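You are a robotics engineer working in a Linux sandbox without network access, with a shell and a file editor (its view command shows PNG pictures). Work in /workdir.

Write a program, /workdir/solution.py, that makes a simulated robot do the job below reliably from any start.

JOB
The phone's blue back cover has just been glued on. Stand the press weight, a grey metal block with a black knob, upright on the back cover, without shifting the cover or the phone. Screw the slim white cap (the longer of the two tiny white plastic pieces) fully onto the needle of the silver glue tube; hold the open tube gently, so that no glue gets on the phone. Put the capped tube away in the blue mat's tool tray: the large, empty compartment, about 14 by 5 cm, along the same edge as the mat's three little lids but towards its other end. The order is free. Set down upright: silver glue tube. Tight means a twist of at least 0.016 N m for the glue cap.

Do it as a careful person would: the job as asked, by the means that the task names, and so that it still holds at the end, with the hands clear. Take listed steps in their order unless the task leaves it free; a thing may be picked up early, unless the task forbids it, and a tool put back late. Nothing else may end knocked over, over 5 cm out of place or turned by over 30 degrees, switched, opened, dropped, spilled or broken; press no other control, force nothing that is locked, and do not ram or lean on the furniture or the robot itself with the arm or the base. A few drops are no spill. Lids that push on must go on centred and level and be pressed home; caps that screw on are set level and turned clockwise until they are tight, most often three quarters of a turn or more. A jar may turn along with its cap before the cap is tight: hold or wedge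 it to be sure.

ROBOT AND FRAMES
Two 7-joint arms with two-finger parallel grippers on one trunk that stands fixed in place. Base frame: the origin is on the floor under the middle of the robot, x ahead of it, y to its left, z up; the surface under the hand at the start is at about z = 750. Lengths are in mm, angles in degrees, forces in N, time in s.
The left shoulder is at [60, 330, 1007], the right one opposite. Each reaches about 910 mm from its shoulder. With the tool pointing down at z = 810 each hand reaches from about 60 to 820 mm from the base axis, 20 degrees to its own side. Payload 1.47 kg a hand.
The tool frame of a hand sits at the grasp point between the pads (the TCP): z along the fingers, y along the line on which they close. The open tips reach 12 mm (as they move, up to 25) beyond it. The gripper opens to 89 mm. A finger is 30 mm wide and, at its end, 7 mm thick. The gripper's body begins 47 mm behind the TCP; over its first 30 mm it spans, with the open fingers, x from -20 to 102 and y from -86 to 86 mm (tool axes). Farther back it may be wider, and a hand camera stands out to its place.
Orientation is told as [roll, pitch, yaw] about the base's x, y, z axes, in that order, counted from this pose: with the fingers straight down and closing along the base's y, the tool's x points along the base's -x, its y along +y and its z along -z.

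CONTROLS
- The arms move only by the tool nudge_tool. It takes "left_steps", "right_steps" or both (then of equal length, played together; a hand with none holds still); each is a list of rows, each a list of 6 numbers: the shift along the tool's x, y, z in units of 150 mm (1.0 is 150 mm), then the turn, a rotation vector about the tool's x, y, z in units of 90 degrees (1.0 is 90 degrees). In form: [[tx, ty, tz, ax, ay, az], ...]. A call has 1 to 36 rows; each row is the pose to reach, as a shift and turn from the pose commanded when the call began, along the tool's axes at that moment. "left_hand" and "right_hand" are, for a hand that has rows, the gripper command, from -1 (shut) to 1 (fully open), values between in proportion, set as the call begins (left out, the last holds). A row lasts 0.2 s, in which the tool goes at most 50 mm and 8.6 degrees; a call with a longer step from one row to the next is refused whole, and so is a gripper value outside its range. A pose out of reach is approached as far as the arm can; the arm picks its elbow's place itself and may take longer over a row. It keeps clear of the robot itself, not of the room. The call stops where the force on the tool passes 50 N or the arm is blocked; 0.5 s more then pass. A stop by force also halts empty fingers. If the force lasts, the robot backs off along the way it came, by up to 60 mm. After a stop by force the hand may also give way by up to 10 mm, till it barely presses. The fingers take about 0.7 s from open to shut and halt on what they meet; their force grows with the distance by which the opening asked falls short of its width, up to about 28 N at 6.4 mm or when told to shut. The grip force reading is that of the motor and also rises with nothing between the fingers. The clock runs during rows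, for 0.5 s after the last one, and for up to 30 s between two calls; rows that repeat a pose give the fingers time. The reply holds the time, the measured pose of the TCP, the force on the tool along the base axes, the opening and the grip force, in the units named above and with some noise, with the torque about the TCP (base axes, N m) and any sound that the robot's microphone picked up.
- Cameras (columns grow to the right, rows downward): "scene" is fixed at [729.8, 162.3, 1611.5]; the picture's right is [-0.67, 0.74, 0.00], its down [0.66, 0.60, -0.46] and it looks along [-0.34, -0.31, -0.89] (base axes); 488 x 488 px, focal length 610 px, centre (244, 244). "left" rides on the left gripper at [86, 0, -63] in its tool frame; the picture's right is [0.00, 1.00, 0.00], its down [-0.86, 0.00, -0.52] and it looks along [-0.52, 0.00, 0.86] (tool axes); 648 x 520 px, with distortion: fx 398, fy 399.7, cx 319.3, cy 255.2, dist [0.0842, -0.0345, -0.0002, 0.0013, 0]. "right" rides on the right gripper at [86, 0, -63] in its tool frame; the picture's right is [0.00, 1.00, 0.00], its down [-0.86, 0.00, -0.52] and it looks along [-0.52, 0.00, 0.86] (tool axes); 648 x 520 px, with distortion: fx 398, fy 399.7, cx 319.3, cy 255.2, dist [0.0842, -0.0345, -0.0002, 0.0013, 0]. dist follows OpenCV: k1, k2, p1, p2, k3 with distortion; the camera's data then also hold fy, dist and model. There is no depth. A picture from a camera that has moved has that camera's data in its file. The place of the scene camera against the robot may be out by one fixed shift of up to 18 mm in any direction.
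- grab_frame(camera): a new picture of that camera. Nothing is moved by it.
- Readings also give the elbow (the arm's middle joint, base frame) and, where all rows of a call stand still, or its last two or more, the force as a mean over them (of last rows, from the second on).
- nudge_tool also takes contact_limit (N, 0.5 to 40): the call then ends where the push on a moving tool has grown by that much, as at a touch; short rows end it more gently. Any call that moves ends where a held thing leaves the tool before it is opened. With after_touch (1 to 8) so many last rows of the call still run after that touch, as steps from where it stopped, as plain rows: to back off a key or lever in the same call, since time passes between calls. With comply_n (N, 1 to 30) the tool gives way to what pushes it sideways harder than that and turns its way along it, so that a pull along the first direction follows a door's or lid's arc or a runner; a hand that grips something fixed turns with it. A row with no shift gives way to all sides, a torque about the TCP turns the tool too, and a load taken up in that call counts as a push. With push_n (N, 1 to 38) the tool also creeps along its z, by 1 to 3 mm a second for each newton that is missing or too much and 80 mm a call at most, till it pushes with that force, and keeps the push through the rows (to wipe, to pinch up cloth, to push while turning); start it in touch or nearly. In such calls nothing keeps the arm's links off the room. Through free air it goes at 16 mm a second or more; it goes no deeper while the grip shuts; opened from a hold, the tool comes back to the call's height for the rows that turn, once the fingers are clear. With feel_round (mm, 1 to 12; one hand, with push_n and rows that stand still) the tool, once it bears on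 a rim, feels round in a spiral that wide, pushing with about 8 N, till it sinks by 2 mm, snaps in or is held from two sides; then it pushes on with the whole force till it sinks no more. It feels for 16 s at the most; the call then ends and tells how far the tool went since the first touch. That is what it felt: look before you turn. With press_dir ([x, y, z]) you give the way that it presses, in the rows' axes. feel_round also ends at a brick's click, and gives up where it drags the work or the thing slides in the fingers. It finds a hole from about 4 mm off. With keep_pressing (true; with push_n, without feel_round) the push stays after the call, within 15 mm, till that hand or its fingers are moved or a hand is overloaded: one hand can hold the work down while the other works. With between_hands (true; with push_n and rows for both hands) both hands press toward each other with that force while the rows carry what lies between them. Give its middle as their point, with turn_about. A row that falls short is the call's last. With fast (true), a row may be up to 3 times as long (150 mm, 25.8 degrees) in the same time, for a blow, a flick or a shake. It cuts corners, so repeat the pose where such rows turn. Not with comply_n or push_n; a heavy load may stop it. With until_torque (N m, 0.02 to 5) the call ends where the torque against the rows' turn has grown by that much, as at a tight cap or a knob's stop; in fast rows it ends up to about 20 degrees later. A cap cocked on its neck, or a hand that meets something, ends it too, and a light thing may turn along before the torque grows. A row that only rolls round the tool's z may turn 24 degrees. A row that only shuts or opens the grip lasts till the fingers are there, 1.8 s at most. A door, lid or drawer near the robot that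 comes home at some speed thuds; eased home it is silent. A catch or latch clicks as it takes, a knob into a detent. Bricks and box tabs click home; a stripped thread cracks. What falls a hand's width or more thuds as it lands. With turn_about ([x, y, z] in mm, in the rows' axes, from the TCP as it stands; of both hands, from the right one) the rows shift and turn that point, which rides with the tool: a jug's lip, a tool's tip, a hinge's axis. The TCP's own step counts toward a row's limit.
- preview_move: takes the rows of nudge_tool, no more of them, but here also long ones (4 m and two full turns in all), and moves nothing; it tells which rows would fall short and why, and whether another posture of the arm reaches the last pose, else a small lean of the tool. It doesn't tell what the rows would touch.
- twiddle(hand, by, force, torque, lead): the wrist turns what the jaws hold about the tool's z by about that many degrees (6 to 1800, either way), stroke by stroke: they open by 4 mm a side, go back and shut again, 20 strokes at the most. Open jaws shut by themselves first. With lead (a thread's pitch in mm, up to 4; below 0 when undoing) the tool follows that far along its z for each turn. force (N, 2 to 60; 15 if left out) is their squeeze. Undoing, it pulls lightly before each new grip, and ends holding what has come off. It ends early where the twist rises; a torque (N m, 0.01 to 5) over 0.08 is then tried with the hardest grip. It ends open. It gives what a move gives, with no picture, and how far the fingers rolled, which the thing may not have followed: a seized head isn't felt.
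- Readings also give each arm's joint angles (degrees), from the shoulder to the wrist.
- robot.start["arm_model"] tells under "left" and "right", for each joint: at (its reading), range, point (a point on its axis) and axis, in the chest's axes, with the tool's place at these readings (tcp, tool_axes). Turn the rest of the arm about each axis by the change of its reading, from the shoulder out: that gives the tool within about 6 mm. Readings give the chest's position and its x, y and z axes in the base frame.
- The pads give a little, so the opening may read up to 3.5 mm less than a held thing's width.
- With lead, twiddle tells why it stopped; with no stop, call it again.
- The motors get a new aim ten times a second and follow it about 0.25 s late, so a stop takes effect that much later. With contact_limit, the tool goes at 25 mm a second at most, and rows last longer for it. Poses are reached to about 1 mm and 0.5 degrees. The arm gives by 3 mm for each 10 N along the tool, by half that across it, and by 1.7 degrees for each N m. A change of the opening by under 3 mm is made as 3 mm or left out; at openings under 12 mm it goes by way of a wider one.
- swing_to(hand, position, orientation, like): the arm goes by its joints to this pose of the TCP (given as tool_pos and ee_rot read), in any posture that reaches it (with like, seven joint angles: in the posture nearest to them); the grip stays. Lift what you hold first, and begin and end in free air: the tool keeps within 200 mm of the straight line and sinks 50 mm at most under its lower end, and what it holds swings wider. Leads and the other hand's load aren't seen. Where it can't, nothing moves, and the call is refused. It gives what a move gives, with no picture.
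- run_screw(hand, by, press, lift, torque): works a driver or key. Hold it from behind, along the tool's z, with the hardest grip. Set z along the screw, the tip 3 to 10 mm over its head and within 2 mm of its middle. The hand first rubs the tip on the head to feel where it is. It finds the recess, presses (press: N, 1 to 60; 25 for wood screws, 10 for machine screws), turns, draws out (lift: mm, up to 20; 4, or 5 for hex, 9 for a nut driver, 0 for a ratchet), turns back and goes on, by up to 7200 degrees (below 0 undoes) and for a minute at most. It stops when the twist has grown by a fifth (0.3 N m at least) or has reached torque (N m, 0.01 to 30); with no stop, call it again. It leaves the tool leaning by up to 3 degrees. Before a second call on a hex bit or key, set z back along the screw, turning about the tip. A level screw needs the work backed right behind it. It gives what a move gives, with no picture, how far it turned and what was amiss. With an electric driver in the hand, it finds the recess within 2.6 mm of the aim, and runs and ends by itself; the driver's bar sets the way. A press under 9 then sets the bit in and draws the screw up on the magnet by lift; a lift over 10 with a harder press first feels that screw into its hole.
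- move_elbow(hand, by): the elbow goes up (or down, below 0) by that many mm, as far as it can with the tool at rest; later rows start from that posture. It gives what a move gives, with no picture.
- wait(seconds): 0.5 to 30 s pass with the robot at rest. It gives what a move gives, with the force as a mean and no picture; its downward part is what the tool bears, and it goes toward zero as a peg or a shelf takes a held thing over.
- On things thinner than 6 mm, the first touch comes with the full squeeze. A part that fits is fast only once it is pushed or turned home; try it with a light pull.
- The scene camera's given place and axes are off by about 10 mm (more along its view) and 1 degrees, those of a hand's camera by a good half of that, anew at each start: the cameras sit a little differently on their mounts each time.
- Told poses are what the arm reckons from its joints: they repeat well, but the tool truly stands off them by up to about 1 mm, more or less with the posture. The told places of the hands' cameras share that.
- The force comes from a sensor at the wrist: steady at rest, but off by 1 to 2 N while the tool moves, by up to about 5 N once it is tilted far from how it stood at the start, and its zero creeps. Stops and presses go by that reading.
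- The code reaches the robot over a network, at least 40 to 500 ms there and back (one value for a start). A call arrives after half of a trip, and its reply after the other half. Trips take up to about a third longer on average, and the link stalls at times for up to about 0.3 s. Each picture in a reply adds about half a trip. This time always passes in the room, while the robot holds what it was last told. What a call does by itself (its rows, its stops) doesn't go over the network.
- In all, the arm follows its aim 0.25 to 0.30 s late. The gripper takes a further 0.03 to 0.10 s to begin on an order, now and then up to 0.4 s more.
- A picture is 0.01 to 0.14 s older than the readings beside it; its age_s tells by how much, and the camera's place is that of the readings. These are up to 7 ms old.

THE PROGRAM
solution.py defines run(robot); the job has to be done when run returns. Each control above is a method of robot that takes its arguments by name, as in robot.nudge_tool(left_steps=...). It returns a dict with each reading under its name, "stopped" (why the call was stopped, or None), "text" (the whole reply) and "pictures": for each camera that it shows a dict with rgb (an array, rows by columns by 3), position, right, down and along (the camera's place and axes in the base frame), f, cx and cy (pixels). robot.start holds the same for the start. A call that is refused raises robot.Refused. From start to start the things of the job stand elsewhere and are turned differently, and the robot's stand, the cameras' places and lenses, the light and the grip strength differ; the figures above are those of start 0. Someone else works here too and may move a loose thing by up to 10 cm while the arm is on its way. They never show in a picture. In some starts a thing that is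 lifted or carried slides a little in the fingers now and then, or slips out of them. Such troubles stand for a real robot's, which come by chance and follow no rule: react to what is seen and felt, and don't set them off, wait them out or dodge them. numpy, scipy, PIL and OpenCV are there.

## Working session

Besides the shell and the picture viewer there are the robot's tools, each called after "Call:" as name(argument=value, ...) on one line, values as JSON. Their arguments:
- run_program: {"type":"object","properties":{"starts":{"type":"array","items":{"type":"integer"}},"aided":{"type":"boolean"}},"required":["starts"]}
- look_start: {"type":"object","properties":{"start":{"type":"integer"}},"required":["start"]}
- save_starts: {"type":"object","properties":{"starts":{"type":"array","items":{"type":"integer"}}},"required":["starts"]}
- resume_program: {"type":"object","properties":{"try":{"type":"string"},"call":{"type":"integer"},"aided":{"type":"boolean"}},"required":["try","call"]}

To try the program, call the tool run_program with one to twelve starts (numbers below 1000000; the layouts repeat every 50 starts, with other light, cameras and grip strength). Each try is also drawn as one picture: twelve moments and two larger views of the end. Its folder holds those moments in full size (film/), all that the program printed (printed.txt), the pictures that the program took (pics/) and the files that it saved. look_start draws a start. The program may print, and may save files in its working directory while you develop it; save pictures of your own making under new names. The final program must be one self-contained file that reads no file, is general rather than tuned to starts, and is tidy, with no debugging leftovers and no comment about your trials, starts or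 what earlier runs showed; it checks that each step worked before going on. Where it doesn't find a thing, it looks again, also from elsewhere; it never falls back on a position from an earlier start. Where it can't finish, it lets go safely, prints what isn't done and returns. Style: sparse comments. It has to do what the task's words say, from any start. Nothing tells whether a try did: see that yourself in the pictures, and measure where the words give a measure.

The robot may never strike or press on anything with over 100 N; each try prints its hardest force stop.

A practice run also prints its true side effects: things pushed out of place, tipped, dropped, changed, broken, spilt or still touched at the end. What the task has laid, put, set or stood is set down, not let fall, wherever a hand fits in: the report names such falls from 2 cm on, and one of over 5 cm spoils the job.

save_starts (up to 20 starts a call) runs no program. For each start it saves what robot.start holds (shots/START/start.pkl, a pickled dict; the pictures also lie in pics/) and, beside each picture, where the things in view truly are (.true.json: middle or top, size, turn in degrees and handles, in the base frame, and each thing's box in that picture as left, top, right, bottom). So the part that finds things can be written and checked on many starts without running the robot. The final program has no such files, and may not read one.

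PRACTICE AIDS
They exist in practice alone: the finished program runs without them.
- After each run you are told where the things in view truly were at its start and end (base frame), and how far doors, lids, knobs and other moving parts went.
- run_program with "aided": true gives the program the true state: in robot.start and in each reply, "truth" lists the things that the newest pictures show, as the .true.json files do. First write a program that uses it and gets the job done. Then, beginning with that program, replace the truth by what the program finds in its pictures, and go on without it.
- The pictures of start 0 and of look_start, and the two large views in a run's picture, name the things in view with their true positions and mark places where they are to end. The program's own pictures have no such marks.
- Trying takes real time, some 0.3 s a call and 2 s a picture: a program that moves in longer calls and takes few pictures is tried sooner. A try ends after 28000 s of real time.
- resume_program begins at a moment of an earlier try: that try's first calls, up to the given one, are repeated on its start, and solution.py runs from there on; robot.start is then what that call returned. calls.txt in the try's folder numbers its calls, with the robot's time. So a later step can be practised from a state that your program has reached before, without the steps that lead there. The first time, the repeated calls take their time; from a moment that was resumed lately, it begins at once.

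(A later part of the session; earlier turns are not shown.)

View /workdir/dev/ends_tube.png

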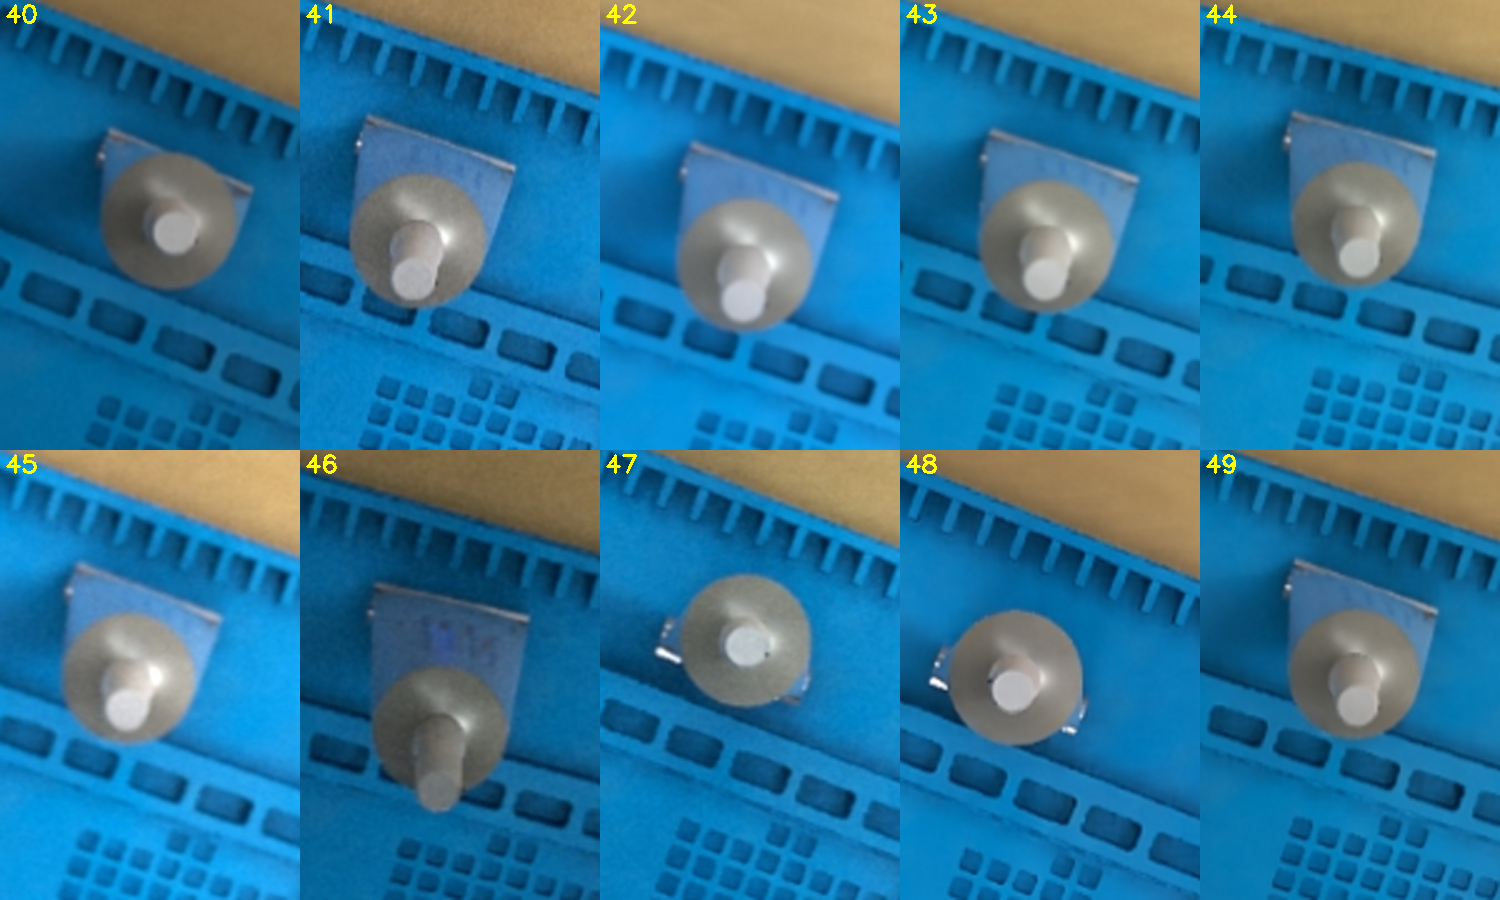

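View /workdir/dev/ends_phone.png

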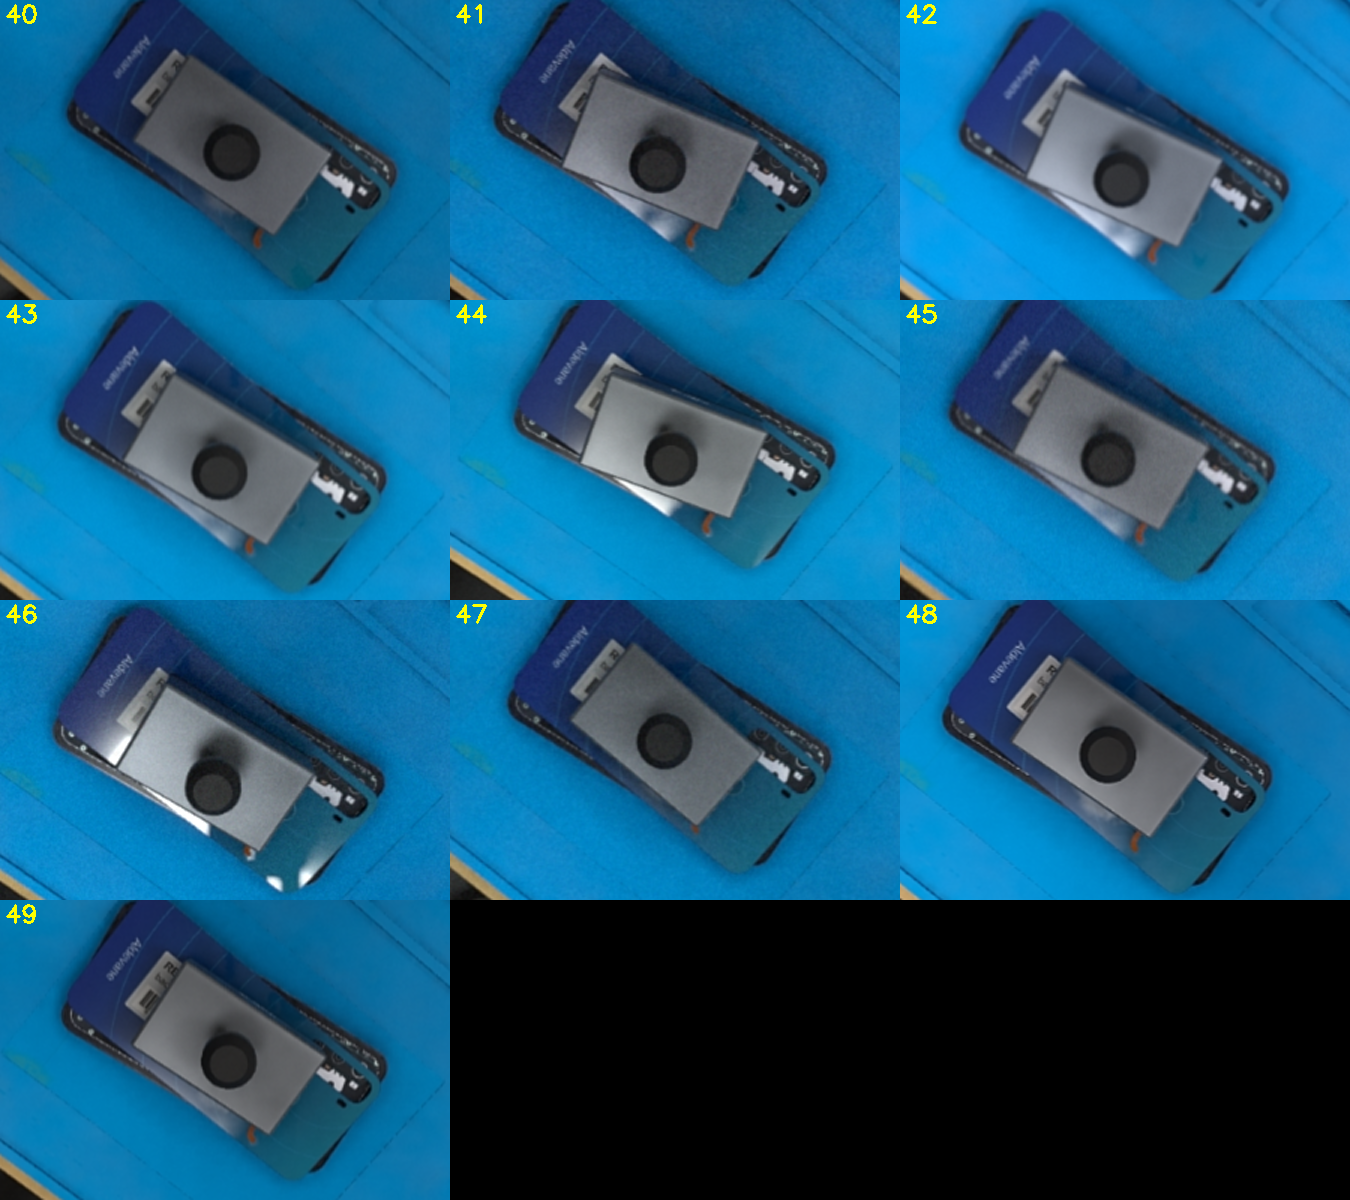

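```bash
cd /workdir; python3 - <<'E'
import glob,json,cv2,numpy as np
def row(s,sel):
    fs=sorted(glob.glob(f'runs/076_start{s}/pics/*_right.png')); out=[]
    for f in sel(fs):
        im=cv2.resize(cv2.imread(f),(259,208)); cv2.putText(im,f'{s}:'+f.split('/')[-1][:3],(3,16),0,0.55,(0,255,255),2); out.append(im)
    return out
a=row(47,lambda f:f[-22:-4]); b=row(41,lambda f:f[-18:-6])
al=a+b
cv2.imwrite('dev/why.png',np.vstack([np.hstack(al[i:i+6]) for i in range(0,30,6)]))
E
```

```text
(no output)
```

View /workdir/dev/why.png

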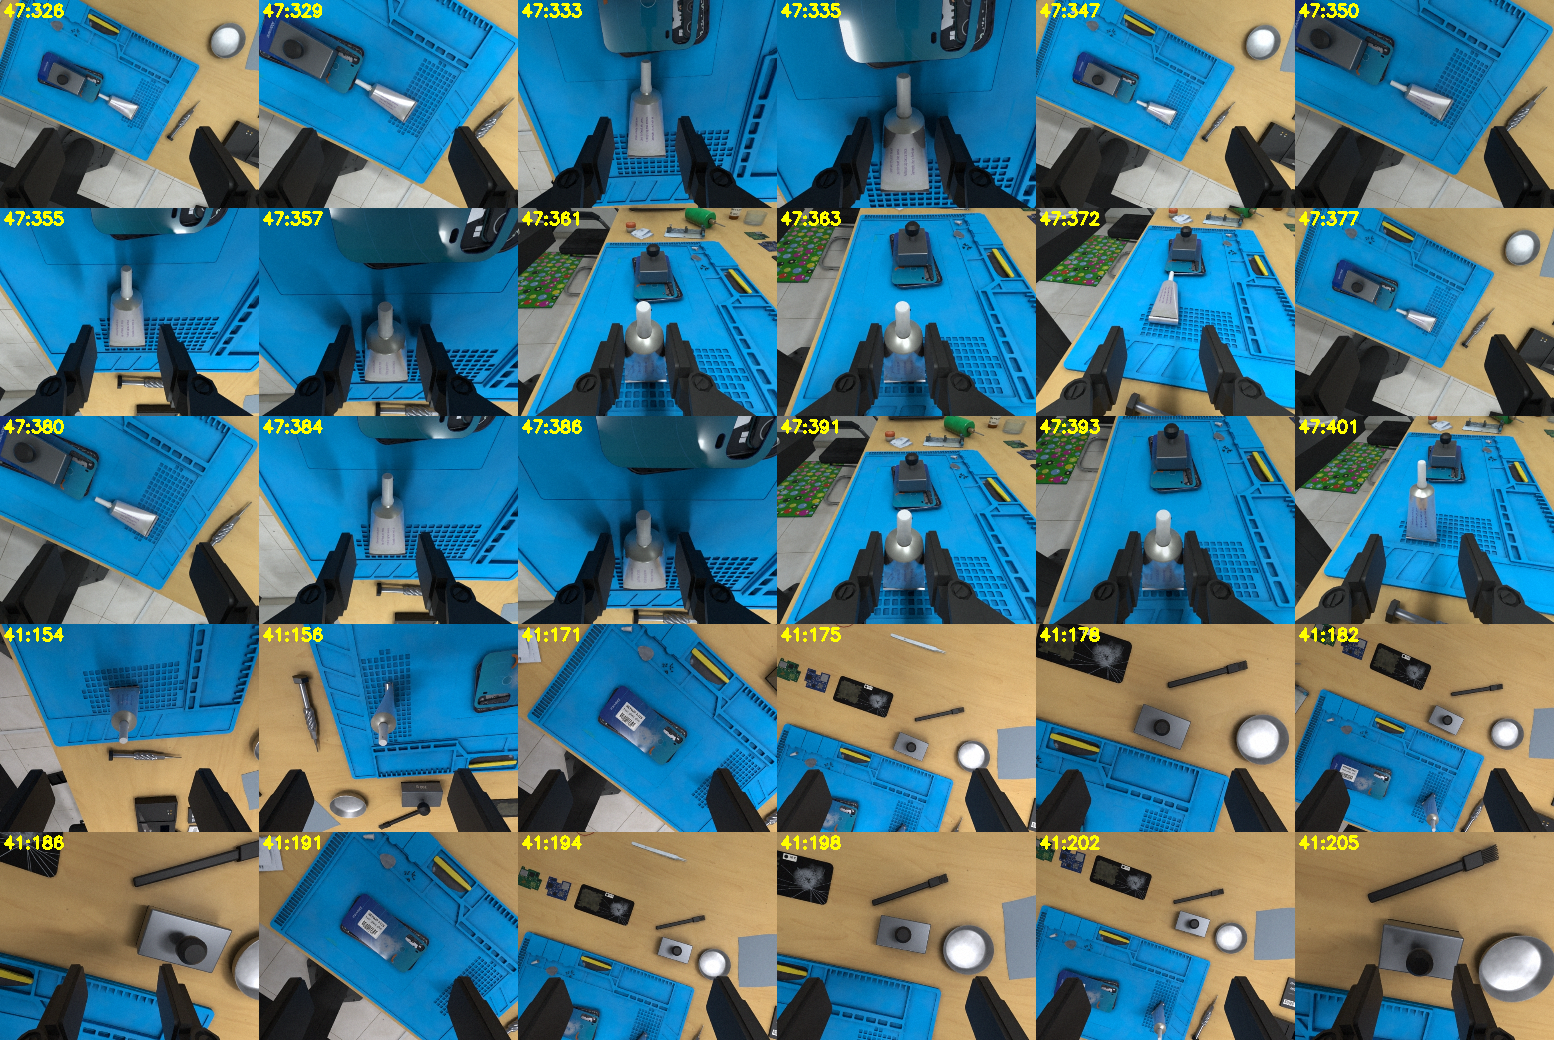

